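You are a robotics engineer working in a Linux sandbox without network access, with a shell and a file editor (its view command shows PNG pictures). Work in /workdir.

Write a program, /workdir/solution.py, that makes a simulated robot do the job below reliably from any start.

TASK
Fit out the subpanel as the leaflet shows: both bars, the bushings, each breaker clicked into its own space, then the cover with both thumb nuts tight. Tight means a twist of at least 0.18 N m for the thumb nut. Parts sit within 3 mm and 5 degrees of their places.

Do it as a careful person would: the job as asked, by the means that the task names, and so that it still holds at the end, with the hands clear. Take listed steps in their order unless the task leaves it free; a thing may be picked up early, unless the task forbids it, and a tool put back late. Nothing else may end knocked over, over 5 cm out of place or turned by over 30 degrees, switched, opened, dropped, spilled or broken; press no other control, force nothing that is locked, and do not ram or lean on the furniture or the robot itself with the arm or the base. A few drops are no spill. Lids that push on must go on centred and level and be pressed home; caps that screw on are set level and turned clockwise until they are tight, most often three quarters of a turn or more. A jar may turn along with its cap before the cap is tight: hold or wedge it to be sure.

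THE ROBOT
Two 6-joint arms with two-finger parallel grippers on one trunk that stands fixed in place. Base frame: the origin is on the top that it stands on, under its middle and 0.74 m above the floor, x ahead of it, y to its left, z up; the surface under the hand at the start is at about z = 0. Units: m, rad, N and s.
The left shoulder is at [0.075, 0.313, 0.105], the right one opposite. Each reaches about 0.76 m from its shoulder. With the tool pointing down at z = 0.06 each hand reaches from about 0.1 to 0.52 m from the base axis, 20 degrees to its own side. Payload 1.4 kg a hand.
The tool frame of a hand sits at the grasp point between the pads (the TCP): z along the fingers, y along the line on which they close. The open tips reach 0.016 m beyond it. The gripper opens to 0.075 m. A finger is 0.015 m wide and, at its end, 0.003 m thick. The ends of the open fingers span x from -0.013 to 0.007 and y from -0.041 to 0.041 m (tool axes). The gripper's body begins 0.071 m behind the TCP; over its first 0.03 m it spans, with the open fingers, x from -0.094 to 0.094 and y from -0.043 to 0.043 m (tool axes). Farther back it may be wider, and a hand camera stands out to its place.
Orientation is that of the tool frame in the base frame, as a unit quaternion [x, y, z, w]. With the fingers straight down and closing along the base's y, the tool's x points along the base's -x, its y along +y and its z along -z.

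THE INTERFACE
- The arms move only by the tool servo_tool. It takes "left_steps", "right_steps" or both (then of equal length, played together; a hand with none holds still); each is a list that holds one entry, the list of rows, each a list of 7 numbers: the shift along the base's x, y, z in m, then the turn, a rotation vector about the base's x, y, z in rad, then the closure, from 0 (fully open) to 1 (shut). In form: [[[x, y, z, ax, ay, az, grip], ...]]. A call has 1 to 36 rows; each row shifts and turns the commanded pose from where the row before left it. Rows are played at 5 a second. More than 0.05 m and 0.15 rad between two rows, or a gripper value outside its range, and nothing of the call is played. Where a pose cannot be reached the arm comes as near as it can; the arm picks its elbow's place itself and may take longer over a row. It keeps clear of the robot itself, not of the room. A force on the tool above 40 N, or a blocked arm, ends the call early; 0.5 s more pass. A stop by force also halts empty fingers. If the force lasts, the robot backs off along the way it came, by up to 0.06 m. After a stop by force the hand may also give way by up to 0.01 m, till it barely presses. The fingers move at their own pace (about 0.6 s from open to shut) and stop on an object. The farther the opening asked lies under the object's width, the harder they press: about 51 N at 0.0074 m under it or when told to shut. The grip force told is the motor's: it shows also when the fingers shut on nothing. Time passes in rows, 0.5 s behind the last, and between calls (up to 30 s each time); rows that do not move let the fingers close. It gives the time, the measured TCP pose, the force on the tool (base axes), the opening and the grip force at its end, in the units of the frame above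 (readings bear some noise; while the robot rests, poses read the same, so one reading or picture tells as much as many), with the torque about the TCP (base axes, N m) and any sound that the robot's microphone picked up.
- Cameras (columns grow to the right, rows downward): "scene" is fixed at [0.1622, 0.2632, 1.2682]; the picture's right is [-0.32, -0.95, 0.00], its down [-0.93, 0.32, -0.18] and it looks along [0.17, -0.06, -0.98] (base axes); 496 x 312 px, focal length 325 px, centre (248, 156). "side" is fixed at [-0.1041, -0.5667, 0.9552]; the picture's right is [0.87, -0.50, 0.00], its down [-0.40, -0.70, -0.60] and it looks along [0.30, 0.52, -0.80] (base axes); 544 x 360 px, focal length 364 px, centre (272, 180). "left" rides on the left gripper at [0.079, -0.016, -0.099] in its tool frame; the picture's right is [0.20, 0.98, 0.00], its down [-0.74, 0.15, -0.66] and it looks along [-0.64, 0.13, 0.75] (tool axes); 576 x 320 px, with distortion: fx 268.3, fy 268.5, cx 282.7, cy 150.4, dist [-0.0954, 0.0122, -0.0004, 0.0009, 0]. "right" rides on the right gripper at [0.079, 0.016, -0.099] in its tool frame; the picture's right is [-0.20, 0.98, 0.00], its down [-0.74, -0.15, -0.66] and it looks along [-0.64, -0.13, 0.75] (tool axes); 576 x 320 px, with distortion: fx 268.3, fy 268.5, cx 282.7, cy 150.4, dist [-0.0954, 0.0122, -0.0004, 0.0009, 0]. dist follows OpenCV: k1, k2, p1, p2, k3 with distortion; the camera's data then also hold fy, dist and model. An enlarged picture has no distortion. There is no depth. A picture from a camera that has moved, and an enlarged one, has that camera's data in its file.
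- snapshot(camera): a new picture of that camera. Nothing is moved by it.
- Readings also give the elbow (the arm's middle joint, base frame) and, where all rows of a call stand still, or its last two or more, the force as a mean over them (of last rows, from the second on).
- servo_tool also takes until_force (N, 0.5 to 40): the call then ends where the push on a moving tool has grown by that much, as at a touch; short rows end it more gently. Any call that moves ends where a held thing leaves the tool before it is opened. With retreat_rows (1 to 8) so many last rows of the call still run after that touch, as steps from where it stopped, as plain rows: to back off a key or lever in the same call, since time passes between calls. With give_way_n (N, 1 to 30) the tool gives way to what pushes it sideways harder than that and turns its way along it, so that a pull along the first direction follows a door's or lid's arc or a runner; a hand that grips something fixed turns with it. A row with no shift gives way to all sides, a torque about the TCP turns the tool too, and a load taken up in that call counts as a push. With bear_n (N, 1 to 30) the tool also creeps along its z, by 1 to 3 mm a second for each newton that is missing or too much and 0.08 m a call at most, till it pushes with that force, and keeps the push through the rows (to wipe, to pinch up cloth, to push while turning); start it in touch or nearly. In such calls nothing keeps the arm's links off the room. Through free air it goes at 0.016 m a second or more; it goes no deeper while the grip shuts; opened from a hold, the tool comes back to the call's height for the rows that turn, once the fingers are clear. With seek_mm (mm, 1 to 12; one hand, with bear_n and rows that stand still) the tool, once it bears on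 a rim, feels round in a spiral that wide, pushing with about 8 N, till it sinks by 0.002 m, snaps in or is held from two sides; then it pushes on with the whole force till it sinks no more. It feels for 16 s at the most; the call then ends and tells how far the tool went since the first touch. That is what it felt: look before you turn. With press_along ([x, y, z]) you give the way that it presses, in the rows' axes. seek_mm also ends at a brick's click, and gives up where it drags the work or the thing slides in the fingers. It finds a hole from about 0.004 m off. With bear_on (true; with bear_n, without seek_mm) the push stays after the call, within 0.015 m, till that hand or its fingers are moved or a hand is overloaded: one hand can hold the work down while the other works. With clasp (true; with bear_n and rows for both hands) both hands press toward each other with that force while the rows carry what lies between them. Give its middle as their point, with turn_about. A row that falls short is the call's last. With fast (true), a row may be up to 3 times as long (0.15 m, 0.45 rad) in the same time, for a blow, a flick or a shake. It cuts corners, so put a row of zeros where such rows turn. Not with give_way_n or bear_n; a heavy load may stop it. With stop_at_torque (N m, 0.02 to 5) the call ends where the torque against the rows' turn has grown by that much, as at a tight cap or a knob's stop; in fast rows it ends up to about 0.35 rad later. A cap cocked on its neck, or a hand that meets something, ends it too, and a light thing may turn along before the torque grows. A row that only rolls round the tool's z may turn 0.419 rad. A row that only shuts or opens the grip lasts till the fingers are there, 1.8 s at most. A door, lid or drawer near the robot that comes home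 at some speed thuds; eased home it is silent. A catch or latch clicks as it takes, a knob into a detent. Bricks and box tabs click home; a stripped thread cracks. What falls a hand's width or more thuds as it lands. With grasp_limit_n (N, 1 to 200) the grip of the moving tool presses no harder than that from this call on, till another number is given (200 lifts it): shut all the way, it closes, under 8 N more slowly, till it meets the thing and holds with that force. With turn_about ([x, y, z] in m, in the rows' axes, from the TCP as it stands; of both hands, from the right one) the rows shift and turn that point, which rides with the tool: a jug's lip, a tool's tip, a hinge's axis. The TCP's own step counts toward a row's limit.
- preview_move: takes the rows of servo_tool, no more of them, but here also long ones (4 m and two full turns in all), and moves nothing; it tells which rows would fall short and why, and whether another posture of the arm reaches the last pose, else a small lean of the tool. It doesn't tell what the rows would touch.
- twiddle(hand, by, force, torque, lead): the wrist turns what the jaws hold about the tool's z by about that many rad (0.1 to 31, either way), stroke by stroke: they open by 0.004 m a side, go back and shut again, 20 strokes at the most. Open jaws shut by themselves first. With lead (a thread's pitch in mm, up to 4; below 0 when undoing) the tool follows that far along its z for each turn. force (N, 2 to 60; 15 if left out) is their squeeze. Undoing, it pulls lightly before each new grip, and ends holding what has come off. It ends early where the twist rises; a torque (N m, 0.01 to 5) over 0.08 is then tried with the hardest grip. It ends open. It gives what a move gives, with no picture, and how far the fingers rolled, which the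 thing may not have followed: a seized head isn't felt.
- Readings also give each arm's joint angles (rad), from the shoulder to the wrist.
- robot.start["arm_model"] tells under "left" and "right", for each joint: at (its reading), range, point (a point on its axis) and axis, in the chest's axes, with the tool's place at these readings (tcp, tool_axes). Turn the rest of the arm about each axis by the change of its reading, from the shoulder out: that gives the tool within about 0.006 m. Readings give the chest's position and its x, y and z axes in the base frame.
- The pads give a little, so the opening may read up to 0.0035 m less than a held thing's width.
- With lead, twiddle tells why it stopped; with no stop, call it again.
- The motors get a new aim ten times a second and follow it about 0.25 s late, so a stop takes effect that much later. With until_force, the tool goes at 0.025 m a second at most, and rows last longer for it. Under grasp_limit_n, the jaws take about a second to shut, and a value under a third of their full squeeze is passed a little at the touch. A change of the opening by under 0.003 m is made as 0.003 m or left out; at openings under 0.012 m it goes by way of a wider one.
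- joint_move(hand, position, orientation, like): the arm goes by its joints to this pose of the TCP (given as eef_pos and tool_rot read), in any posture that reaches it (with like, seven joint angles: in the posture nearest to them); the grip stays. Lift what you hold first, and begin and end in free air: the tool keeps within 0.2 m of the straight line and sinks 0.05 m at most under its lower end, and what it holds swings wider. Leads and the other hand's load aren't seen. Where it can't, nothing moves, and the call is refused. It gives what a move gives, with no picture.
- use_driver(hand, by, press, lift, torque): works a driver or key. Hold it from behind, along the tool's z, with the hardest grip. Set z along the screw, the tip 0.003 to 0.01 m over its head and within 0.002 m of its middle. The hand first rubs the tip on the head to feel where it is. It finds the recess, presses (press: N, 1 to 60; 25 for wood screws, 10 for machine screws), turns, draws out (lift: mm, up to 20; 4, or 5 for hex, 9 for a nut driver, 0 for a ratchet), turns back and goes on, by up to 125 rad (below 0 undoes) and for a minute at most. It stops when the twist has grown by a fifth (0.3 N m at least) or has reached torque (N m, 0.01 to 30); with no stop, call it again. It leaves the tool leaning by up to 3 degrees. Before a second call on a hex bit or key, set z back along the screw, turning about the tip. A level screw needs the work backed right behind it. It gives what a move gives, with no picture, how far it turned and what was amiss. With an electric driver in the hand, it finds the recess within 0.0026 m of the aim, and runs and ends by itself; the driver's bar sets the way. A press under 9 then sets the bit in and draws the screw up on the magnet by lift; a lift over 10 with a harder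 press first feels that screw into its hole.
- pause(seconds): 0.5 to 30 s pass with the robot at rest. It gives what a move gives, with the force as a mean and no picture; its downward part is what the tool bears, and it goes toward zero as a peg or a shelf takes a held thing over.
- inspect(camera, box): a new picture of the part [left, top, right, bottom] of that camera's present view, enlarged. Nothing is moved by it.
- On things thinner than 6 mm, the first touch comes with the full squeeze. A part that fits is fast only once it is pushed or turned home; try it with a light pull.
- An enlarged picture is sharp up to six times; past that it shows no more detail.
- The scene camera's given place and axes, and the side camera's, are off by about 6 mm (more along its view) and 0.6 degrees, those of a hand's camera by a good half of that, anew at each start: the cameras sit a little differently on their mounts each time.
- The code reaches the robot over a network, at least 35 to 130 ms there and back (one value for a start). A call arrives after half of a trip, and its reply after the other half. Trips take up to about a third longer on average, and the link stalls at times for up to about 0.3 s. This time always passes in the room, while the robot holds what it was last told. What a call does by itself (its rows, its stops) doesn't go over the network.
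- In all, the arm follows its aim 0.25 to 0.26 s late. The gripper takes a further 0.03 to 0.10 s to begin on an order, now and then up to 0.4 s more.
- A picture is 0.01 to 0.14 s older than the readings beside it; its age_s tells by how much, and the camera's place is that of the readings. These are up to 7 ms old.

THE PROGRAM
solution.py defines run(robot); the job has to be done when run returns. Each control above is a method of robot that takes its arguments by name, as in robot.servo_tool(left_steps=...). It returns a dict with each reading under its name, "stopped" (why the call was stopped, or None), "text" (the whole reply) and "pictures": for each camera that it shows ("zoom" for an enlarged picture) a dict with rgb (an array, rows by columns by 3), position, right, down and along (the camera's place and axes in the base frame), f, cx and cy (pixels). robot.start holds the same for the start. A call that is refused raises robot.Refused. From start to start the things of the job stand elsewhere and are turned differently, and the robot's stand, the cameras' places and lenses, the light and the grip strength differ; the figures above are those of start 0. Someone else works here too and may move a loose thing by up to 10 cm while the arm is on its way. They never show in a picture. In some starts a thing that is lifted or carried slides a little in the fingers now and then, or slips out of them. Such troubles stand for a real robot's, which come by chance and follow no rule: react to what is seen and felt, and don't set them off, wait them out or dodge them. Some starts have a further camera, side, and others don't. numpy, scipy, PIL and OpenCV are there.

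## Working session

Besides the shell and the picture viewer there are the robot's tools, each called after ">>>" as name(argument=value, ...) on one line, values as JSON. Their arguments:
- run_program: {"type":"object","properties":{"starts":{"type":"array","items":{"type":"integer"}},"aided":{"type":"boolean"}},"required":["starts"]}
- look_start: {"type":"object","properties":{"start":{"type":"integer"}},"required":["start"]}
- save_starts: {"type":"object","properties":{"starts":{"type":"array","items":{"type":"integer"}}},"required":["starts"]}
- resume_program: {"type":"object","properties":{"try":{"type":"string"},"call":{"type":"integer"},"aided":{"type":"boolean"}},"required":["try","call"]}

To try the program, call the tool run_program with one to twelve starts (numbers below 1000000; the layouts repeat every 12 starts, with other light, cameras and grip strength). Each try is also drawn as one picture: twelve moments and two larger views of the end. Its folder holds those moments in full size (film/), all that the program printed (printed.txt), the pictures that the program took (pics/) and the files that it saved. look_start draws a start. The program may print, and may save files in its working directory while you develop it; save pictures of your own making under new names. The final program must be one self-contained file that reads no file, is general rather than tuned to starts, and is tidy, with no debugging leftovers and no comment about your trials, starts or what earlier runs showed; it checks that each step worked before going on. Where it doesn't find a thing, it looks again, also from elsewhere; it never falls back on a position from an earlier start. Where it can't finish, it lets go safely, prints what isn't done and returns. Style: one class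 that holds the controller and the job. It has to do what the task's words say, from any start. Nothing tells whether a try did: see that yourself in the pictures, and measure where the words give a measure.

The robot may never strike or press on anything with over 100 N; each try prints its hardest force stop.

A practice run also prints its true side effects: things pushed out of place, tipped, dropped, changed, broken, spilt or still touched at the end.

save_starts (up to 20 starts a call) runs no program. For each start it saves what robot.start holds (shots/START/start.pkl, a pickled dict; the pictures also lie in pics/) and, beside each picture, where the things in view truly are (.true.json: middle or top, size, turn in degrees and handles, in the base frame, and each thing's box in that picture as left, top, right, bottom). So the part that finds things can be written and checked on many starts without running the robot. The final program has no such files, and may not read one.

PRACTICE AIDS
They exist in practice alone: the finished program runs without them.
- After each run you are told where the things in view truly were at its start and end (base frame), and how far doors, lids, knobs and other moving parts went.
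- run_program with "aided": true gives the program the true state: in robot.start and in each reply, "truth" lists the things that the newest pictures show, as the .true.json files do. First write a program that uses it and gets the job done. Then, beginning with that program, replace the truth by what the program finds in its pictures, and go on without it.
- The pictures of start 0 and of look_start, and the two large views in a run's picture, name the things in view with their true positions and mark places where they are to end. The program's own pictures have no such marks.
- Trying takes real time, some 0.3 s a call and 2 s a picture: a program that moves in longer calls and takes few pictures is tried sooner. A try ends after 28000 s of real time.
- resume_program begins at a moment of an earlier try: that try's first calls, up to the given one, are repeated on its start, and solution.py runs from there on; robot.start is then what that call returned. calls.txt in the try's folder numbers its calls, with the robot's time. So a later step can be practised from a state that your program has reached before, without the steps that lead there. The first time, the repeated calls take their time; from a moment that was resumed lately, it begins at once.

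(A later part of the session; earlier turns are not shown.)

```bash
cd /workdir; cat src/e_body.py src/f_sense.py
```

```text
# ---------------------------------------------------------------- the robot's body

def tube(a, b, radius):
    """Points whose hull is a capsule."""
    ball = np.array([(x, y, z) for x in (-1, 0, 1) for y in (-1, 0, 1) for z in (-1, 0, 1) if x or y or z], float)
    ball *= radius / norm(ball, axis=1)[:, None]
    return np.vstack([a + ball, b + ball])


# One finger, level by level: z, x from, x to, thickness (mm).
FINGER = [(16, -7, 5, 3), (8, -13, 7, 5), (0, -20, 7, 8), (-22, -42, 8, 15), (-37, -62, 9, 23), (-50, -94, 10, 30),
          (-64, -94, 10, 30)]
PALM = [block(-94, 10, -48, 48, -88, -62), block(-94, -10, -34, 34, -140, -88)]


def finger(side, gap, first=0, last=None):
    """Corners (m, tool frame) of some levels of a finger."""
    return np.array([(x, side * (gap / MM / 2 + y), z) for z, x0, x1, thick in FINGER[first:last]
                     for x in (x0, x1) for y in (0, thick)]) * MM


def lens_side(hand):
    return 1 if hand == "right" else -1


def hand_bodies(hand, gap):
    camera = np.array([0.084, 0.016 * lens_side(hand), -0.107])
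    return ([finger(s, gap, i, i + 2) for s in (-1, 1) for i in range(len(FINGER) - 1)] + PALM
            + [tube(camera, camera, 0.024), tube(camera, np.array([-0.01, 0, -0.12]), 0.012)])


def arm_bodies(base, q, hand, gap):
    """Convex bodies of an arm, as points in the base frame."""
    frames = links(base, q)
    at = [T[:3, 3] for T in frames]
    crook = apply(frames[2], np.array([-0.055, 0, 0.045]))
    return ([tube(at[0], at[0] + 0.1 * UP, 0.045), tube(at[1], at[2], 0.045), tube(at[2], crook, 0.052),
             tube(crook, at[3], 0.045), tube(at[3], at[4], 0.052), tube(at[4], apply(frames[5], 0.05 * UP), 0.045)]
            + [apply(frames[6], body) for body in hand_bodies(hand, gap)])


def along_edges(solid, spacing):
    """Points on the edges of a prism."""
    k = len(solid) // 2
    pairs = [(a + i, a + (i + 1) % k) for a in (0, k) for i in range(k)] + [(i, k + i) for i in range(k)]
    points = np.vstack([np.linspace(solid[a], solid[b], int(norm(solid[a] - solid[b]) / spacing) + 2) for a, b in pairs])
    return np.unique(points.round(5), axis=0)


def finger_points(gap, spacing):
    rails = [finger(side, gap).reshape(-1, 4, 3) for side in (-1, 1)]
    rails = [r[:, k] for r in rails for k in range(4)] + [r[2:, 1::2].mean(1) for r in rails]
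    return np.vstack([np.linspace(a, b, int(norm(a - b) / spacing) + 1, endpoint=False)
                      for rail in rails for a, b in zip(rail, rail[1:])])


def hand_outline(hand):
    """Points (tool frame) on the shut hand, how each moves as the hand opens, and the room (m) that each needs."""
    camera = np.array([0.084, 0.016 * lens_side(hand), -0.107])
    balls = [(camera, 0.022), (camera * [0.6, 0.6, 1], 0.012), (np.array([-0.044, 0, -0.125]), 0.034)]
    fingers = finger_points(1e-6, 0.011)
    points = np.vstack([fingers, along_edges(PALM[0], 0.016)] + [tube(c, c, r)[:26:2] for c, r in balls])
    opens = np.sign(points) * [0, 0.5, 0] * (np.arange(len(points)) < len(fingers))[:, None]
    return points, opens, 0.0005 + 0.04 * norm(points - [0, 0, 0.014], axis=1)


OUTLINES = {hand: hand_outline(hand) for hand in HANDS}


def hand_points(hand, gaps):
    points, opens, needs = OUTLINES[hand]
    return points + np.asarray(gaps)[..., None, None] * opens, needs


def capsules(frames):
    """An arm from its foot to its hand, as ends and radii."""
    at, sideways = [T[..., :3, 3] for T in frames], 0.015 * frames[0][..., :3, 1]
    crook = at[2] + frames[2][..., :3, :3] @ [-0.055, 0, 0.045]
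    return [(at[0], at[0] + 0.05 * UP, 0.045), (at[1] - sideways, at[1] + sideways, 0.05), (at[1], at[2], 0.032),
            (at[2], crook, 0.05), (crook, at[3], 0.042), (at[3], at[4], 0.045),
            (at[4], at[5] + 0.05 * frames[5][..., :3, 2], 0.042)]


def from_capsules(points, bodies):
    """Distances of points (..., n, 3) from the nearest of some capsules."""
    out = np.inf
    for a, b, radius in bodies:
        a, b = a[..., None, :], b[..., None, :]
        t = (((points - a) * (b - a)).sum(-1) / ((b - a) ** 2).sum(-1)).clip(0, 1)
        out = np.minimum(out, norm(points - a - t[..., None] * (b - a), axis=-1) - radius)
    return out


def from_solids(solids, hulls, points, most):
    """Distances of points (n, 3) from the nearest of some convex solids, up to a most for each."""
    out = np.zeros(len(points)) + most
    for solid, hull in zip(solids, hulls):
        i = np.flatnonzero(points[:, 2] < solid[:, 2].max() + out)
        away = norm(np.maximum(np.maximum(solid.min(0) - points[i], points[i] - solid.max(0)), 0), axis=1)
        i, away = i[away < out[i]], away[away < out[i]]
        out[i] = np.minimum(out[i], np.maximum(away, (points[i] @ hull[:, :3].T + hull[:, 3]).max(1)))
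    return out


def clearance(obstacles, points, needs, most):
    """For sets of points (sets, n, 3), the least room that is left to shapes at their places."""
    flat, need = points.reshape(-1, 3), np.tile(needs, len(points))
    out = np.full(len(flat), most)
    for s, T, extra in obstacles:
        corners, reach = apply(T, s.corners), out + need + extra
        low, high = corners.min(0), corners.max(0)
        i = np.flatnonzero(flat[:, 2] < high[2] + reach)
        i = i[(np.maximum(low[:2] - flat[i, :2], flat[i, :2] - high[:2]) < reach[i, None]).all(1)]
        if len(i):
            out[i] = from_solids(s.solids, s.hulls, apply(inv(T), flat[i]), reach[i]) - need[i] - extra
    return out.reshape(points.shape[:2]).min(1)


FOOT = shape([(block(-38, 38, -102, 102, 0, 8), "dark")], step=50, patch=50)
POLE = [(np.array([-0.02, 0, 0]), np.array([-0.02, 0, 0.03]), 0.064), (np.array([-0.02, 0, 0]), np.array([-0.2, 0, 0.6]), 0.04)]
TRUNK = [tube(*capsule) for capsule in POLE]


# ---------------------------------------------------------------- ways to hold things

OPEN, SPARE = 0.075, 10 * MM


def grasps_of(s, axis, width, aim, depth, limits, rolls, towards=2, cost=0.0, steepest=-1):
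    """Grasps (tool poses in a thing's frame) that close along one of its axes, rolled about that axis.

    Unrolled, the fingers come down the axis named by towards. Their tips lie some depth beyond the aim and
    within the limits (mm). Grasps rolled no more than steepest also serve to fit the thing into its place.
    """
    closing, found = np.eye(3)[axis], []
    tip, opened = np.array([(-7, 0, 16), (5, 0, 16)]) * MM, finger_points(width * MM + SPARE, 2 * MM)
    for roll in rolls:
        for y in (closing, -closing):
            z = rot(closing * rad(roll)) @ -np.eye(3)[towards]
            G = pose(np.zeros(3), np.c_[np.cross(y, z), y, z])
            G = shifted(G, np.array(aim) * MM - apply(G, np.array([-2.5, 0, 16 - depth]) * MM))
            low, high = np.array(limits[0]) * MM - apply(G, tip).min(0), np.array(limits[1]) * MM - apply(G, tip).max(0)
            G = shifted(G, np.where(low > high, (low + high) / 2, np.clip(0, low, high)))
            for lift in np.arange(0, 4, 0.5):
                if from_solids(s.solids, s.hulls, apply(mm(z=lift) @ G, opened), 0.01).min() > 3.2 * MM:
                    found.append(NS(G=mm(z=lift) @ G, width=width * MM, opening=width * MM + SPARE, axis=axis, odd=False,
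                                    cost=cost + 0.08 * lift, fitting=(roll / 50) ** 2 if abs(roll) <= steepest else np.inf))
                    break
    return found


def ways_to_hold(k):
    s, upright, around = k.shape, range(-60, 61, 10), range(-180, 180, 20)
    half = s.corners[:, 1].max() / MM
    if k.family == "breaker":
        sides = [roll for roll in range(-180, 180, 15) if abs(abs(roll) - 90) <= 45]
        return (grasps_of(s, 0, 40, (0, 0, 55), 6, [(0, 3.5 - half, 49.5), (0, half - 3.5, 70)], range(-120, 121, 6), steepest=18)
                + grasps_of(s, 1, 2 * half, (0, 0, 36), 4, [(-34, 0, 3), (34, 0, 44)], range(-120, 121, 20), cost=0.1)
                + [g for x in (-29, 29) for g in grasps_of(s, 2, 46, (x, 0, 23), 6, [(-36, 3.5 - half, 23), (36, half - 3.5, 23)],
                                                          sides, towards=0, cost=0.5)])
    if k.family == "bar":
        return (grasps_of(s, 1, 14, (0, 0, 7.5), 5, [(-40, 0, 3), (40, 0, 12)], [*upright, 180], steepest=30)
                + grasps_of(s, 2, 15, (0, 0, 7.5), 4, [(-40, -4, 7.5), (40, 4, 7.5)], around, towards=1, cost=0.3))
    if k.family == "bushing":
        return (grasps_of(s, 1, 16, (0, 0, 13), 7, [(-13, 0, 4), (13, 0, 22)], sorted({*upright, *around}), steepest=40)
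                + grasps_of(s, 0, 32, (0, 0, 20), 4, [(0, -5, 14), (0, 5, 23)], range(-180, 180, 5), cost=0.3, steepest=50))
    if k.family == "nut":
        one = grasps_of(s, 1, 25.4, (0, 0, 8), 4, [(-9, 0, 4), (9, 0, 11)], [*upright, 180], steepest=0)
        for g in one:
            g.G[:2, 3] *= np.isinf(g.fitting)
        return [NS(**{**vars(g), "G": rz(yaw) @ g.G}) for yaw in range(0, 180, 30) for g in one]
    return grasps_of(s, 0, 8, (-14, 0, 13), 8, [(-14, -25, 5.5), (-14, 25, 20)], upright, steepest=30)


def grips_of(k):
    """The blocks of a thing that fingers can close on: axis, and least and greatest x, y and z (mm)."""
    half = k.shape.corners[:, 1].max() / MM
    return {"breaker": [(0, (-20, -half, 46), (20, half, 60)), (1, (-37, -half, 0), (37, half, 46)),
                        (2, (20, -half, 0), (37, half, 46)), (2, (-37, -half, 0), (-20, half, 46)),
                        (2, (-20, -half, 0), (2, half, 60))],
            "bar": [(axis, (-45, -7, 0), (45, 7, 15)) for axis in (1, 2)],
            "bushing": [(axis, (-16, -8, 0), (16, 8, 26)) for axis in range(3)],
            "nut": [(1, (-6, -12.7, 3), (6, 12.7, 15)), (2, (-9, -9, 0), (9, 9, 15))],
            "cover": [(0, (-18, -30, 2), (-10, 30, 22))]}[k.family]


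def odd_grasps(k, place, reachable):
    """Grasps that are tilted or skewed to a thing's faces, for one that lies awkwardly."""
    rng, found, count = np.random.default_rng(0), [], 12000
    pad = np.array([(x, 0, z) for z in np.arange(15, -12, -2) for x in np.arange(4, -7 - 0.75 * (16 - z), -2)]) * MM
    for axis, low, high in grips_of(k):
        low, high, normal = np.array(low) * MM, np.array(high) * MM, place[:3, axis]
        if abs(normal[2]) > 0.5:
            continue
        width, thin = high[axis] - low[axis], high[axis] - low[axis] < 0.017
        lean, azimuth = rad(60) * np.sqrt(rng.random(count)), rng.uniform(0, 2 * np.pi, count)
        z = np.c_[np.sin(lean) * np.cos(azimuth), np.sin(lean) * np.sin(azimuth), -np.cos(lean)]
        spin = turn(2, rng.uniform(0, 2 * np.pi, count) * (k.family == "nut" and axis == 1))
        skew = rng.normal(0, rad(25 if thin else 8), count)
        y = (turn(2, skew) @ place @ spin)[:, :3, axis] * rng.choice([-1, 1], (count, 1))
        y = np.cross(z, np.cross(UP, y))
        y /= norm(y, axis=1)[:, None]
        G = np.tile(np.eye(4), (count, 1, 1))
        G[:, :3, :3] = np.swapaxes((place @ spin)[:, :3, :3], 1, 2) @ np.stack([np.cross(y, z), y, z], -1)
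        aim = np.where(np.arange(3) == axis, (low + high) / 2, rng.uniform(low, high, (count, 3)))
        G[:, :3, 3] = aim - G[:, :3, :3] @ [-0.001, 0, 0.016]
        tilt, square = np.abs(np.arcsin(y[:, 2])), np.abs(G[:, axis, 1])
        opening = np.minimum(width / square + 0.02 * np.abs(np.tan(skew)) + 0.015 * np.tan(tilt) + SPARE - 2 * MM, OPEN)
        i = np.flatnonzero((tilt < rad(28)) & (square > 0.68) & (apply(place, aim)[:, 2] < 0.04))
        i = i[reachable(place @ spin[i] @ G[i])][:1200]
        areas = []
        for side in (-1, 1):
            points = apply(G[i], pad) + side * G[i, None, :3, 1] * (width / 2 / square[i])[:, None, None]
            areas.append(4 * np.delete((points > low) & (points < high), axis, -1).all(-1).sum(1))
        i, area = i[np.min(areas, 0) > 50], np.min(areas, 0)[np.min(areas, 0) > 50]
        fingers = finger_points(1e-6, 3 * MM)
        fingers = fingers[fingers[:, 2] > -0.04]
        fingers = apply(spin[i] @ G[i], fingers + np.sign(fingers) * [0, 0.5, 0] * opening[i, None, None])
        free = (clearance([(k.shape, np.eye(4), 0)], fingers, np.zeros(fingers.shape[1]), 0.01) > 2.2 * MM) \
            & (apply(place, fingers)[..., 2].min(1) > 2 * MM)
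        cost = 1 + (tilt[i] / rad(20)) ** 2 + (skew[i] / rad(35 if thin else 15)) ** 2 + 60 / area \
            + 10 * norm(aim[i] - k.shape.centre, axis=1)
        found += [NS(G=spin[j] @ G[j], width=width, opening=opening[j], axis=axis, odd=True, cost=c, fitting=np.inf)
                  for j, c in zip(i[free], cost[free])]
    return found


for each in KINDS.values():
    each.grasps = ways_to_hold(each) if each.name not in ("box", "leaflet", "carton") else []
    skin = np.vstack([each.shape.edge, each.shape.spot])
    each.skin = np.vstack([each.shape.corners[::1 + len(each.shape.corners) // 50], skin[::1 + len(skin) // 110]])


# ---------------------------------------------------------------- the controller and the job

BREAKERS = ["orange", "yellow", "white", "blue", "yellow", "yellow", "white"]
STOCK = {"box": 1, "leaflet": 1, "cover": 1, "carton": 1, **{c + " breaker": BREAKERS.count(c) for c in BREAKERS},
         "bushing": 3, "ground bar": 1, "neutral bar": 1, "nut": 2}
SEARCHES = [["box"], ["leaflet"], ["cover"], ["carton"], [name for name in STOCK if "breaker" in name],
            ["bushing"], ["ground bar"], ["neutral bar"], ["nut"]]
BYSTANDERS = {"leaflet": 15 * MM, "carton": 8 * MM}
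HOVER, CELL = 0.045, 0.004
TABLE_CORNER, TABLE_CELLS = np.array([-0.15, -1.05]), (240, 525)


class Fitter:
    """Holds what is known of the arms, the cameras and the things in one Kalman filter, and does the job.

    A step that goes wrong raises RuntimeError; the job then looks round and tries it anew.
    """

    def __init__(self, robot):
        start = robot.start
        self.robot, self.things, self.box, self.banned, self.refuted = robot, [], None, [], []
        self.busy = self.snapped = self.news = False
        self.x, self.P = np.zeros(0), np.zeros((0, 0))
        self.slats, self.to_slats = np.zeros(TABLE_CELLS, np.uint8), np.ones(TABLE_CELLS)
        self.arms = [NS(name=hand, plate=pose(np.add(start["chest position"], start["arm_model"][hand]["point"][0]) * [1, 1, 0]),
                        slot=self.allot(ARM_GUESS, ARM_DOUBT), q=None, held=None, opening=OPEN, astray=False) for hand in HANDS]
        for a in self.arms:
            self.anchor(a)
        self.scene = NS(name="scene", slot=self.allot(np.zeros(6), spread(5, 5, 10, 0.6, 0.6, 0.6)))
        self.read(start)
        for source in [self.scene, *self.arms]:
            v = view(start["pictures"][source.name])
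            source.size, source.f, source.c = np.array(v.blind.shape[::-1]), v.f, v.c
            source.lens = v.T if source is self.scene else inv(source.read) @ v.T

    # ------------------------------------------------------------ what is known

    def allot(self, mean, doubt):
        slot = slice(len(self.x), len(self.x) + len(mean))
        self.x, self.P = np.r_[self.x, mean], np.pad(self.P, (0, len(mean)))
        self.P[slot, slot] = doubt
        return slot

    def fade(self, slot, keep, doubt):
        """Keep only a share of what is known of some numbers, and add doubt."""
        self.x[slot] *= keep
        self.P[slot] *= keep
        self.P[:, slot] *= keep
        self.P[slot, slot] += doubt

    def learn(self, H, off, doubt):
        """Take in a measurement that is off by so much from what was expected, give or take a covariance."""
        gain = self.P @ H.T @ inv(doubt)
        self.x += gain @ off
        self.P -= gain @ H @ self.P
        self.P = (self.P + self.P.T) / 2
        for t in self.things:
            t.T = about(apply(t.T, t.kind.shape.centre), self.x[t.slot]) @ t.T
            self.x[t.slot] = 0
        for a in self.arms:
            a.base = a.plate @ twist(self.x[a.slot][BASE])

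    def anchor(self, a):
        """Take in that the readings are right to some millimetres over the table in front of an arm."""
        for ahead in (0.19, 0.39):
            read, H = a.plate @ pose([ahead, 0, 0.03]) @ DOWN, np.zeros((3, len(self.x)))
            q = inverse(a.plate, read)[0]
            H[:, a.slot] = rates(lambda learnt: true_tool(a.plate, q, learnt)[:3, 3], self.x[a.slot])
            self.learn(H, (read - true_tool(a.plate, q, self.x[a.slot]))[:3, 3], H @ self.P @ H.T + (4 * MM) ** 2 * np.eye(3))

    def read(self, reply):
        self.reply = reply
        self.snapped |= "snap" in reply.get("text", "").partition("heard:")[2].split("\n")[0]
        for a in self.arms:
            self.note_pose(a, pose(reply[a.name + "_eef_pos"], Rotation.from_quat(reply[a.name + "_tool_rot"]).as_matrix()))
            a.gap, a.force = reply[a.name + "_finger_gap"], np.array(reply[a.name + "_wrist_force"])

    def note_pose(self, a, read):
        q = inverse(a.plate, read)[0]
        keep = 1 if a.q is None else np.exp(-norm(q - a.q) / 0.8)
        self.fade(slice(a.slot.start + LOCAL.start, a.slot.start + LOCAL.stop), keep, (1 - keep ** 2) * LOCAL_SPREAD)
        a.read, a.q = read, q

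    def posture(self, a):
        """The angles at which the joints truly stand."""
        return a.q + bend(a.plate, a.q, self.x[a.slot])

    def tool(self, a):
        return true_tool(a.plate, a.q, self.x[a.slot])

    def eye(self, source, learnt=None):
        learnt = self.x[source.slot] if learnt is None else learnt
        if source is self.scene:
            return source.lens @ twist(learnt)
        return true_tool(source.plate, source.q, learnt) @ source.lens @ twist(learnt[MOUNT])

    def frame(self, parent):
        """A thing's pose is kept in the frame of what bears it: the table (None), the box or an arm."""
        return np.eye(4) if parent is None else self.box.T if parent is self.box else self.tool(parent)

    def place_of(self, thing):
        return self.frame(thing.parent) @ thing.T

    def hand_over(self, thing, parent, place, doubt):
        """Note that something else bears a thing now; the doubt is in that one's axes."""
        thing.parent, thing.T = parent, inv(self.frame(parent)) @ place
        self.fade(thing.slot, 0, doubt)
        for a in self.arms:
            a.held = thing if parent is a else None if a.held is thing else a.held
            self.x[a.slot][LOAD] = MASS.get(a.held.kind.family, 0.02) if a.held else 0

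    def loosen(self, thing, doubt):
        """Allow for a held thing having shifted and turned about the fingers' pads."""
        L = lever(apply(thing.T, thing.kind.shape.centre) - [0, 0, 0.01])
        self.fade(thing.slot, 1, L @ doubt @ L.T)

    def loose(self):
        return [t for t in self.things if t.parent is None and t is not self.box]

    # ------------------------------------------------------------ looking

    def shot(self, source, box):
        return self.robot.inspect(camera=source.name, box=[float(b) for b in box])["pictures"]["zoom"]

    def picture(self, source, around=None):
        """A picture with the robot masked out. A hand's camera can zoom in round some points."""
        if source is self.scene:
            tiles = [[self.shot(source, np.r_[source.size * (i, j), source.size * (i + 1, j + 1)] / 3)
                      for i in range(3)] for j in range(3)]
            v = view({**tiles[0][0], "rgb": np.vstack([np.hstack([tile["rgb"] for tile in row]) for row in tiles])})
        else:
            low, size = np.zeros(2), source.size
            if around is not None:
                uv = pixels(NS(T=self.eye(source), f=source.f, c=source.c), around).clip(0, size)
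                finest = source.f / norm(around.mean(0) - self.eye(source)[:3, 3]) / 3300
                size = size * ((np.ptp(uv, axis=0) + 24) / size).max().clip(min(finest, 1), 1)
                low = ((uv.min(0) + uv.max(0) - size) / 2).clip(0, source.size - size)
            v = view(self.shot(source, np.r_[low, low + size]))
            self.note_pose(source, v.T @ inv(source.lens))
        v.source, v.T = source, self.eye(source)
        v.rates = rates(lambda learnt: untwist(self.eye(source, learnt) @ inv(v.T)), self.x[source.slot])
        bodies = TRUNK + [apply(a.plate, FOOT.corners) for a in self.arms]
        for a in self.arms:
            parts = arm_bodies(a.base, self.posture(a), a.name, a.gap)
            bodies += parts[:3] if a is source else parts
        blot(v, bodies)
        if source is not self.scene:
            blot(v, [apply(self.tool(source), body) for body in hand_bodies(source.name, source.gap)[:-2]], int(v.f / 90))
        return v

    def covering(self, v, thing):
        """The shapes and places of the things that may hide part of one in a picture."""
        def outline(t):
            uv = pixels(v, apply(self.place_of(t), t.kind.shape.corners))
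            return uv.min(0), uv.max(0)
        low, high = outline(thing)
        return [(t.kind.shape, self.place_of(t)) for t in self.things if t is not thing and not t.lost
                and (outline(t)[0] < high).all() and (outline(t)[1] > low).all()]

    def sensitivity(self, v, thing):
        """How a thing's pose, as a picture shows it, depends on all that the filter holds."""
        centre, H = apply(self.place_of(thing), thing.kind.shape.centre), np.zeros((6, len(self.x)))
        H[:, v.source.slot] = -lever(centre) @ v.rates
        if thing.parent is v.source:
            H[:, v.source.slot][:, np.r_[:MOUNT.start, LOAD]] = 0
        elif thing.parent is not None and thing.parent is self.box:
            H[:, self.box.slot] = lever(centre - apply(self.box.T, self.box.kind.shape.centre))
        H[:, thing.slot] = np.kron(np.eye(2), self.frame(thing.parent)[:3, :3])
        return H

    def observe(self, v, thing):
        """Find a thing near where it is expected and learn from it. True if it is there, None if it is out of sight."""
        k, place, H, others = thing.kind, self.place_of(thing), self.sensitivity(v, thing), self.covering(v, thing)
        doubt = H @ self.P @ H.T + spread(*[0.2] * 6)
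        found = track(v, k, place, doubt, others)
        found.seen = None if found.count < 25 else found.match > 0.3
        if v.odds is not None and thing.parent is None and thing is not self.box:
            found.verdict = verdict = judge(v, k, found.T, others)
            found.seen = True if plausible(verdict, -0.4) else False if verdict.shown > 0.6 else None
            if found.seen and verdict.score < CERTAIN and verdict.shown > 0.6:
                found.seen = judge(v, k, polish(v, k, found.T, 12, 12).T, others).score < verdict.score + 0.25
        if found.seen and k.cap and thing.parent is not self.box:
            thing.votes = min(thing.votes + toggle_vote(v, k.shape, found.T, others), 1.2)
            if thing.votes < 0:
                thing.T, thing.votes, self.news = thing.T @ rz(180), 1 - thing.votes, True
                return self.observe(v, thing)
        if found.seen:
            noise = inv(found.info + inv(spread(*[300] * 6)))
            off = (np.eye(6) + noise @ inv(4 * doubt)) @ apart(k.shape, found.T, place)
            noise = noise * (1 + found.count / 150) + spread(*[0.15] * 6)
            found.surprise = off @ np.linalg.solve(doubt + noise, off)
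            self.learn(H, off, (doubt + noise) * max(1, found.surprise / 20))
            v.T = self.eye(v.source)
        return found

    def check(self, v, first=()):
        """Go over the things that a picture should show well. Those that it doesn't show count as lost."""
        read_colours(v)
        for thing in [self.box] * (self.box is not None) + list(first) + [t for t in self.loose() if t not in first]:
            centre = apply(thing.T, thing.kind.shape.centre)
            large = v.f * thing.kind.size / norm(centre - v.T[:3, 3]) > (12 if v.source is self.scene else 20)
            if large and thing.kind.name not in BYSTANDERS and apply(inv(v.T), centre)[2] > 0.03:
                seen = self.observe(v, thing).seen
                if seen is not None and thing is not self.box:
                    self.news |= thing.lost == seen
                    thing.lost, close = not seen, v.source is not self.scene
                    thing.confirmed |= seen and close
                    if close and not thing.confirmed:
                        self.refuted.append((thing.kind, centre))

    def missing(self, name):
        return STOCK[name] - sum(t.kind.name == name and not t.lost for t in self.things)

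    def search(self, v):
        """Look in a checked picture for the things that are missing."""
        rest = NS(**{**vars(v), "blind": v.blind.copy(), "odds": v.odds.copy(), "strokes": {}})
        for thing in self.things:
            if not thing.lost:
                blot(rest, [apply(self.place_of(thing), solid) for solid in thing.kind.shape.solids],
                     12 if thing.kind.name == "leaflet" else 2)
        for names in SEARCHES:
            names = [name for name in names if self.missing(name) and (v.source is self.scene or name not in BYSTANDERS)]
            rest.T = v.T
            refuted = self.refuted if v.source is self.scene else ()
            for found in find(rest, [KINDS[n] for n in names], sum(map(self.missing, names)), self.busy, refuted) if names else ():
                if self.missing(found.kind.name):
                    self.adopt(v, found)
        if v.source is self.scene:
            self.map_slats(rest)

    def adopt(self, v, found):
        """Take note of a thing that was found on the table."""
        k = found.kind
        lost = sorted((t for t in self.things if t.lost and t.kind is k), key=lambda t: distance(t.T, found.T)[0])
        self.things = [t for t in self.things if t not in lost[:1]]
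        if k.name == "cover":
            place, doubt = found.T, spread(15, 15, 6, 2.5, 2.5, 5)
        else:
            place, doubt = settled(k, found.T), spread(15, 15, 0.1, 0.1, 0.1, 8)
        thing = NS(slot=self.allot(np.zeros(6), doubt), kind=k, T=place, parent=None, lost=False, votes=0.0,
                   confirmed=v.source is not self.scene)
        self.things, self.news = self.things + [thing], True
        self.refuted = [(other, point) for other, point in self.refuted if norm(point - place[:3, 3]) > 0.06 or not thing.confirmed]
        if k.name == "box":
            self.box = thing
        if k.name not in BYSTANDERS:
            self.observe(v, thing)

    def map_slats(self, v):
        """Note where the cover's wooden stand lies, or may lie hidden under it."""
        for cover in [t for t in self.loose() if t.kind.name == "cover" and not t.lost and not self.slats.any()]:
            cells = np.stack(np.meshgrid(*map(np.arange, TABLE_CELLS), indexing="ij"), -1) * CELL + TABLE_CORNER
            points = np.dstack([cells, np.full(TABLE_CELLS, 0.008)])
            local = np.abs(apply(inv(cover.T), points))
            brown = lookup(v.odds, COLOURS.index("brown"), pixels(v, points)) > 0.3
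            brown = cv2.morphologyEx(brown.astype(np.uint8), cv2.MORPH_OPEN, np.ones((2, 2), np.uint8))
            self.slats = (brown & (norm(local, axis=2) < 0.35) | (local[..., :2] < (0.097, 0.147)).all(-1)).astype(np.uint8)
            self.to_slats = cv2.distanceTransform(1 - self.slats, cv2.DIST_L2, 5) * CELL
```

```bash
cd /workdir; cat src/g_move.py
```

```text
    # ------------------------------------------------------------ room to move

    def other(self, a):
        return self.arms[a is self.arms[0]]

    def obstacles(self, skip=None):
        return ([(t.kind.shape, self.place_of(t), BYSTANDERS.get(t.kind.name, 0)) for t in self.things
                 if t is not skip and (t.parent is None or t.parent is self.box)]
                + [(FOOT, a.plate, 0) for a in self.arms])

    def over_slats(self, points):
        i, j = np.moveaxis(np.rint((points[..., :2] - TABLE_CORNER) / CELL).astype(int).clip(0, np.array(TABLE_CELLS) - 1), -1, 0)
        return np.hypot(self.to_slats[i, j], np.maximum(points[..., 2] - 0.012, 0))

    def room(self, a, postures, gap, skip=None, beside=None, most=0.025):
        """For postures of an arm, the least room that is left round it, and the height of its lowest point.

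        The thing named by skip is left out, whether it lies or is held; beside is the other arm's posture.
        """
        frames, b = links(a.base, postures), self.other(a)
        local, needs = hand_points(a.name, gap)
        points, bodies, stout = apply(frames[6], local), capsules(frames), np.zeros(len(needs))
        if a.held and a.held is not skip:
            skin = apply(a.held.T, a.held.kind.skin)
            points = np.concatenate([points, apply(frames[6], skin)], 1)
            needs, stout = np.r_[needs, 0.02 * norm(skin, axis=1)], np.r_[stout, 0.1 * norm(skin, axis=1)]
        lowest, own = points[..., 2].min(1), (from_capsules(points, bodies[:3]) - stout).min(1)
        balls = [(p + t * (q - p), radius + 0.008) for p, q, radius in bodies[3:] for t in (0.33, 0.67, 1)]
        points = np.concatenate([points, np.stack([p for p, _ in balls], 1)], 1)
        needs = np.r_[needs, [radius for _, radius in balls]]
        theirs = links(b.base, self.posture(b) if beside is None else beside)
        theirs = POLE + capsules(theirs) + [(theirs[5][:3, 3], theirs[6][:3, 3], 0.11)]
        around = np.minimum(from_capsules(points, theirs) - 0.005 - needs, 3 * (points[..., 2] - needs))
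        if skip is None or skip.kind.name != "cover":
            around = np.minimum(around, self.over_slats(points) - needs)
        return np.min([own, around.min(1), clearance(self.obstacles(skip), points, needs, most)], 0), lowest

    def nearest(self, a, T):
        """The posture that brings the tool to a place, leaning from the pose as far as the joints need it."""
        offsets, q = self.x[a.slot][OFFSETS], inverse(a.base, T)[0]
        low, high = JOINT_LOW + offsets + [0.05, 0.05, 0.45, 0.05, 0.05, 0.05], upper_limits(q[2]) + offsets - 0.05
        if (q > low).all() and (q < high).all():
            return q
        return least_squares(lambda q: untwist(inv(T) @ forward(a.base, q)) * np.repeat([60, 1], 3),
                             q.clip(low + 0.01, high - 0.01), bounds=(low, high), max_nfev=30).x

    def clear_way(self, a, corners, gap):
        """Postures along straight lines between some, if they keep clear of everything and, far from the ends, high."""
        way = np.vstack([corners[0]] + [np.linspace(p, q, int(np.abs(q - p).max() / 0.025) + 2)[1:] for p, q in zip(corners, corners[1:])])
        T = forward(a.base, way)
        gone = np.r_[0, np.cumsum(norm(np.diff(T[:, :3, 3], axis=0), axis=1) + 0.05 * norm(np.diff(way, axis=0), axis=1))]
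        i = np.unique(np.r_[np.searchsorted(gone, np.arange(0, gone[-1], 0.012)), len(way) - 1])
        room, lowest = self.room(a, way[i], gap)
        from_ends = np.array([gone[i], gone[-1] - gone[i]])
        need_room = np.minimum(room[[0, -1], None] - 0.002 - 0.3 * np.maximum(room[[0, -1], None], 0) + 0.12 * from_ends, 0.015).min(0)
        need_height = np.minimum(lowest[[0, -1], None] - 0.012 + 0.45 * from_ends, 0.078).min(0)
        return way if (room >= need_room).all() and (lowest >= need_height).all() else None

    def route(self, a, goal, gap):
        """A clear way to a posture: straight, or lifted at the ends, or by way of postures higher up."""
        ends, rng = (self.posture(a), goal), np.random.default_rng(0)
        if self.room(a, goal[None], gap)[0][0] < -2 * MM:
            raise RuntimeError(f"the {a.name} arm has no room where it is to go")
        first, last = ([q] + [self.nearest(a, shifted(forward(a.base, q), dz * UP)) for dz in (0.025, 0.05, 0.08)] for q in ends)
        trials = [first[:i] + last[:j][::-1] for i, j in ((1, 1), (2, 2), (3, 3), (4, 4), (1, 3), (3, 1), (2, 4), (4, 2))]
        for share, i, j in [(share, i, j) for share in (0.4, 1) for i, j in ((3, 3), (1, 1), (4, 4), (1, 4), (4, 1))]:
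            raised = [q + share * (np.r_[q[0], RAISED, 0, q[5]] - q) for q in (first[i - 1], last[j - 1])]
            trials.append(first[:i] + raised + last[:j][::-1])
        for _ in range(60):
            i, j = rng.integers(1, 5, 2)
            middle = (ends[0] + ends[1]) / 2
            raised = [np.r_[q[0], RAISED, 0, q[5]] + rng.normal(size=6) * [0.3, 0.3, 0.3, 0.3, 0.3, 0.5]
                      for q in (ends if rng.random() < 0.6 else [middle])]
            trials.append(first[:i] + [q.clip(JOINT_LOW + 0.17, JOINT_HIGH - 0.17) for q in raised] + last[:j][::-1])
        for corners in trials:
            way = self.clear_way(a, corners, gap)
            if way is not None:
                return way
        raise RuntimeError(f"the {a.name} arm finds no clear way")

    # ------------------------------------------------------------ moving

    def play(self, a, poses, origin=None, **options):
        """Lead the tool through poses, as its readings go. Tells why it was stopped, if it was.

        The rows start from the last reading, which makes up for how far the tool had trailed, or from an origin.
        """
        poses = [a.read if origin is None else origin, *poses]
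        rows = [[*map(float, B[:3, 3] - A[:3, 3]), *map(float, rotvec(B @ inv(A))), float(np.clip(1 - a.opening / OPEN, 0, 1))]
                for A, B in zip(poses, poses[1:])]
        for first in range(0, len(rows), 36):
            self.read(self.robot.servo_tool(**{a.name + "_steps": [rows[first:first + 36]]}, **options))
            if self.reply["stopped"]:
                break
        return self.reply["stopped"]

    def reading_for(self, a, q):
        """What the tool's pose reads when the joints truly stand at q."""
        learnt = self.x[a.slot]
        return forward(a.plate, q - bend(a.plate, q - bend(a.plate, q, learnt), learnt))

    def travel(self, a, goal, opening=None, alone=False):
        """Go to a posture by a clear way, after the other arm has made room."""
        b = self.other(a)
        if not alone and np.abs(self.posture(b) - self.parking(b)).max() > 0.15:
            self.travel(b, self.parking(b), alone=True)
        if opening is not None and opening < a.opening - 0.003:
            self.set_fingers(a, opening)
        way = self.route(a, goal, a.gap if opening is None else opening)
        a.opening = a.opening if opening is None or a.gap < opening else opening
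        T = forward(a.base, way)
        effort = np.r_[0, np.cumsum(np.max([norm(np.diff(T[:, :3, 3], axis=0), axis=1) / 0.042, norm(rotvec(T[1:] @ inv(T[:-1])), axis=1) / 0.13,
                                            np.abs(np.diff(way, axis=0)).max(1) / 0.16], 0) + 1e-9)]
        rows = int(effort[-1]) + 5
        pace = np.minimum(np.minimum(np.arange(rows), np.arange(rows)[::-1]) * 0.3 + 0.2, 1)
        at = np.cumsum(pace) / pace.sum() * effort[-1]
        poses = [self.reading_for(a, q) for q in np.array([np.interp(at, effort, column) for column in way.T]).T]
        stopped = self.play(a, poses)
        if stopped or distance(a.read, poses[-1])[0] > 0.015:
            a.astray = not stopped
            raise RuntimeError(f"the {a.name} arm was held up on its way: {stopped}")
        if opening is not None and opening != a.opening:
            self.set_fingers(a, opening)

    @staticmethod
    def parking(a, swing=1.9):
        return np.r_[np.sign(a.plate[1, 3]) * swing, RAISED, 0, 0]

    def reading_at(self, a, T):
        return self.reading_for(a, inverse(a.base, T @ inv(twist(self.x[a.slot][LOCAL])))[0])

    def glide(self, a, T, speed=0.06, **options):
        """Move the tool straight to a true pose nearby. Tells why it was stopped, if it was."""
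        goal = self.reading_at(a, T)
        shift, angle = distance(a.read, goal)
        rows = int(max(shift / (0.2 * speed), angle / (60 * speed))) + 1
        return self.play(a, [between(a.read, goal, (i + 1) / rows) for i in range(rows)], **options)

    def settle(self, a, T, within=0.6 * MM, tries=4, speed=0.06, **options):
        """Bring the tool to a true pose nearby, through free air, and make up for the joints' friction."""
        for _ in range(tries):
            shift, angle = distance(self.tool(a), T)
            if shift < within and angle < 0.3 + 0.5 * within / MM:
                break
            stopped = self.glide(a, T, speed, **options)
            shift, angle = distance(self.tool(a), T)
            if stopped or shift > 0.009 or angle > 3:
                a.astray = not stopped
                raise RuntimeError(f"the {a.name} hand was held up: {stopped}")

    def aim_anew(self, a):
        """Bring an arm's command, which has run away from the arm, back to just above where it is."""
        T = self.reading_for(a, self.nearest(a, shifted(self.tool(a), 0.02 * UP)))
        a.astray = False
        self.read(self.robot.joint_move(hand=a.name, position=T[:3, 3].tolist(), like=list(self.reply[a.name + "_joint angles"]),
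                                        orientation=Rotation.from_matrix(T[:3, :3]).as_quat().tolist()))

    def set_fingers(self, a, opening, **options):
        a.opening = opening
        self.play(a, [a.read], **options)

    # ------------------------------------------------------------ planning how a thing gets to its place

    def strain(self, a, thing, places, grasps, exact=True, slack=0.0):
        """The cost of holding a thing at places by grasps; only the exact one heeds what is in the way."""
        q, margin = self.reach(a, np.array(places)[:, None] @ np.array([g.G for g in grasps]).reshape(-1, 4, 4))
        cost = np.where(margin > -0.02 * slack, 0.35 * np.exp(-np.maximum(margin, 0) / 0.15), np.inf)
        which = np.isfinite(cost)
        if exact and which.any():
            openings = np.broadcast_to([g.opening for g in grasps], cost.shape)[which]
            room = self.room(a, q[which], openings, thing, self.parking(self.other(a)), 0.012)[0]
            cost[which] += np.where(room > -MM * slack, 1.5 * np.exp(-np.maximum(room, 0) / 0.003), np.inf)
        return cost

    def reach(self, a, tools):
        """Postures for tool poses, and what the joints have to spare (rad) there and a little higher up."""
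        offsets = self.x[a.slot][OFFSETS]
        q, margin = inverse(a.base, tools, offsets)
        return q, np.minimum(margin - 0.055, inverse(a.base, shifted(tools, 0.02 * UP), offsets)[1] - 0.02)

    def first_grasps(self, thing, banned):
        """The grasps to plan with, and what it costs each arm to begin with each."""
        grasps, here = list(thing.kind.grasps), self.place_of(thing)
        if thing.parent is not None and thing.parent is not self.box:
            grasps.append(NS(**{**vars(thing.grasp), "G": inv(thing.T)}))
            return grasps, np.array([[np.inf] * (len(grasps) - 1) + [0 if a is thing.parent else np.inf] for a in self.arms])

        def costs(some):
            cost = np.array([self.strain(a, thing, [here], some)[0] for a in self.arms])
            for a, T in banned:
                cost[self.arms.index(a), [max(np.divide(distance(here @ g.G, T), (0.012, 12))) < 1 for g in some]] = np.inf
            return cost

        begin = costs(grasps)
        if (begin + [g.cost for g in grasps]).min() > 1.5:
            odd = odd_grasps(thing.kind, here, lambda tools: np.any([self.reach(a, tools)[1] > 0 for a in self.arms], 0))
            cost = costs(odd)
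            best = np.argsort(cost.min(0) + [g.cost for g in odd])[:8]
            grasps, begin = grasps + [odd[i] for i in best], np.c_[begin, cost[:, best]]
        return grasps, begin

    def free_spots(self, thing):
        """Spots on the table where a thing could be put down, with the cost of each."""
        radius = norm((thing.kind.shape.corners - thing.kind.shape.centre)[:, :2], axis=1).max()
        spots = grid(600, 20) + [0, self.box.T[1, 3], 0.01]
        spots = spots[(spots[:, 0] > 0.05) & (spots[:, 0] < 0.53)]
        obstacles = self.obstacles(thing) + [(SLAB, self.place_of(t) * [[1], [1], [0], [1]] + np.diag([0, 0, 1, 0]), 0)
                                             for t in self.loose() if t is not thing and t.kind.name == "cover"]
        room = np.min([clearance(obstacles, spots[:, None], np.zeros(1), radius + 0.07), self.over_slats(spots),
                       from_capsules(spots, POLE), *[norm(spots - a.plate[:3, 3], axis=1) - 0.09 for a in self.arms]], 0) - radius
        picked = []
        for i in np.argsort(norm(spots - self.box.T[:3, 3], axis=1) / 10 - room):
            if room[i] > 0.015 and all(norm(spots[i] - spots[j]) > 0.045 for j in picked):
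                picked.append(i)
        return spots[picked] * [1, 1, 0], 0.8 * np.exp(-room[picked] / 0.02)

    def plan(self, thing, goals, banned=()):
        """The next carry on the cheapest way to one of the goals: arm, grasp, where to, and whether that is the goal.

        Arms and grasps change at spots on the table. What is in the way is only worked out for the spots on that way.
        Banned are pairs of an arm and a tool pose that have failed.
        """
        k, here = thing.kind, self.place_of(thing)
        grasps, begin = self.first_grasps(thing, banned)
        own = np.array([g.cost for g in grasps]) + 1
        at_goals = np.array([[self.fitting_strain(a, thing, goal, grasps, banned) for a in self.arms] for goal in goals])
        places, stay, at_places = [], np.zeros(0), np.zeros((0, *begin.shape))
        if np.isfinite(begin.min()) and (begin + own + at_goals.min(0)).min() > 2.4:
            spots, costs = self.free_spots(thing)
            costs += 0.6 * (norm(spots - here[:3, 3], axis=1) + norm(spots - self.box.T[:3, 3], axis=1))
            lying = max(k.rests, key=lambda rest: rest[2, :3] @ here[2, :3])
            for rest in [k.rests[0]] + [lying] * (lying is not k.rests[0]):
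                more = [shifted(rz(yaw) @ rest, spot) for spot in spots for yaw in range(0, 360, 15)]
                above = [i for i, g in enumerate(grasps) if (rest is lying if g.odd else self.above_table(rest @ g.G, g.opening))]
                table = np.full((len(more), *begin.shape), np.inf)
                for n, a in enumerate(self.arms) if more else ():
                    table[:, n, above] = self.strain(a, thing, more, [grasps[i] for i in above], False) + 0.1
                places, at_places, stay = places + more, np.concatenate([at_places, table]), np.r_[stay, np.repeat(costs, 24)]
        exact, regular = np.zeros(len(places), bool), np.where([g.odd for g in grasps], np.inf, own)
        while exact.sum() < 200:
            onward, from_place = at_goals.min(0), np.full(len(places), np.inf)
            for _ in range(3 if places else 0):
                from_place = stay + 0.025 * exact.sum() * ~exact + (at_places + regular + onward).min((1, 2))
                onward = np.minimum(onward, (at_places + from_place[:, None, None]).min(0))
            total, carries = begin + own + onward, []
            cost = total.min()
            if not np.isfinite(cost):
                break
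            while len(carries) < 5 and (not carries or carries[-1][2] is not None):
                n, i = np.unravel_index(total.argmin(), total.shape)
                p = None if at_goals[:, n, i].min() <= onward[n, i] else (at_places[:, n, i] + from_place).argmin()
                carries.append((n, i, p))
                total = total if p is None else at_places[p] + regular + onward
            unsure = [p for _, _, p in carries if p is not None and not exact[p]]
            if not unsure:
                n, i, p = carries[0]
                return NS(thing=thing, arm=self.arms[n], grasp=grasps[i], final=p is None, cost=cost,
                          place=goals[at_goals[:, n, i].argmin()] if p is None else places[p])
            for p in unsure:
                exact[p] = True
                for n, a in enumerate(self.arms):
                    chosen = np.flatnonzero(np.isfinite(at_places[p, n]))
                    at_places[p, n, chosen] = self.strain(a, thing, [places[p]], [grasps[i] for i in chosen])[0]
        return None

    @staticmethod
    def above_table(T, opening):
        points, needs = hand_points("left", opening)
        return (points @ T[2, :3] + T[2, 3] > needs).all()

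    def fitting_strain(self, a, thing, goal, grasps, banned):
        """The cost of holding a thing in its place, or as near to it as the fingers can go."""
        cost = np.array([g.fitting for g in grasps])
        which = np.flatnonzero(np.isfinite(cost))
        short = np.array([self.held_short(thing.kind, grasps[i]) for i in which])
        raised = [NS(G=shifted(grasps[i].G, height * UP), opening=grasps[i].opening) for i, height in zip(which, short)]
        cost[which] += self.strain(a, thing, [goal], raised)[0] + 40 * short
        for b, T in banned:
            cost[which[[b is a and max(np.divide(distance(goal @ g.G, T), (0.012, 8))) < 1 for g in raised]]] = np.inf
        return cost

    @staticmethod
    def held_short(k, grasp):
        """How far above its seat a thing has to be let go, so that the fingers stay off the box's rim."""
        if k.name != "bushing" or grasp.axis != 0:
            return 0.0
        tips = apply(grasp.G, finger_points(0.032, 2 * MM))
        return (RIM + 3 - NOTCH_SEAT) * MM - tips[np.abs(tips[:, 1]) < 0.008, 2].min()
```

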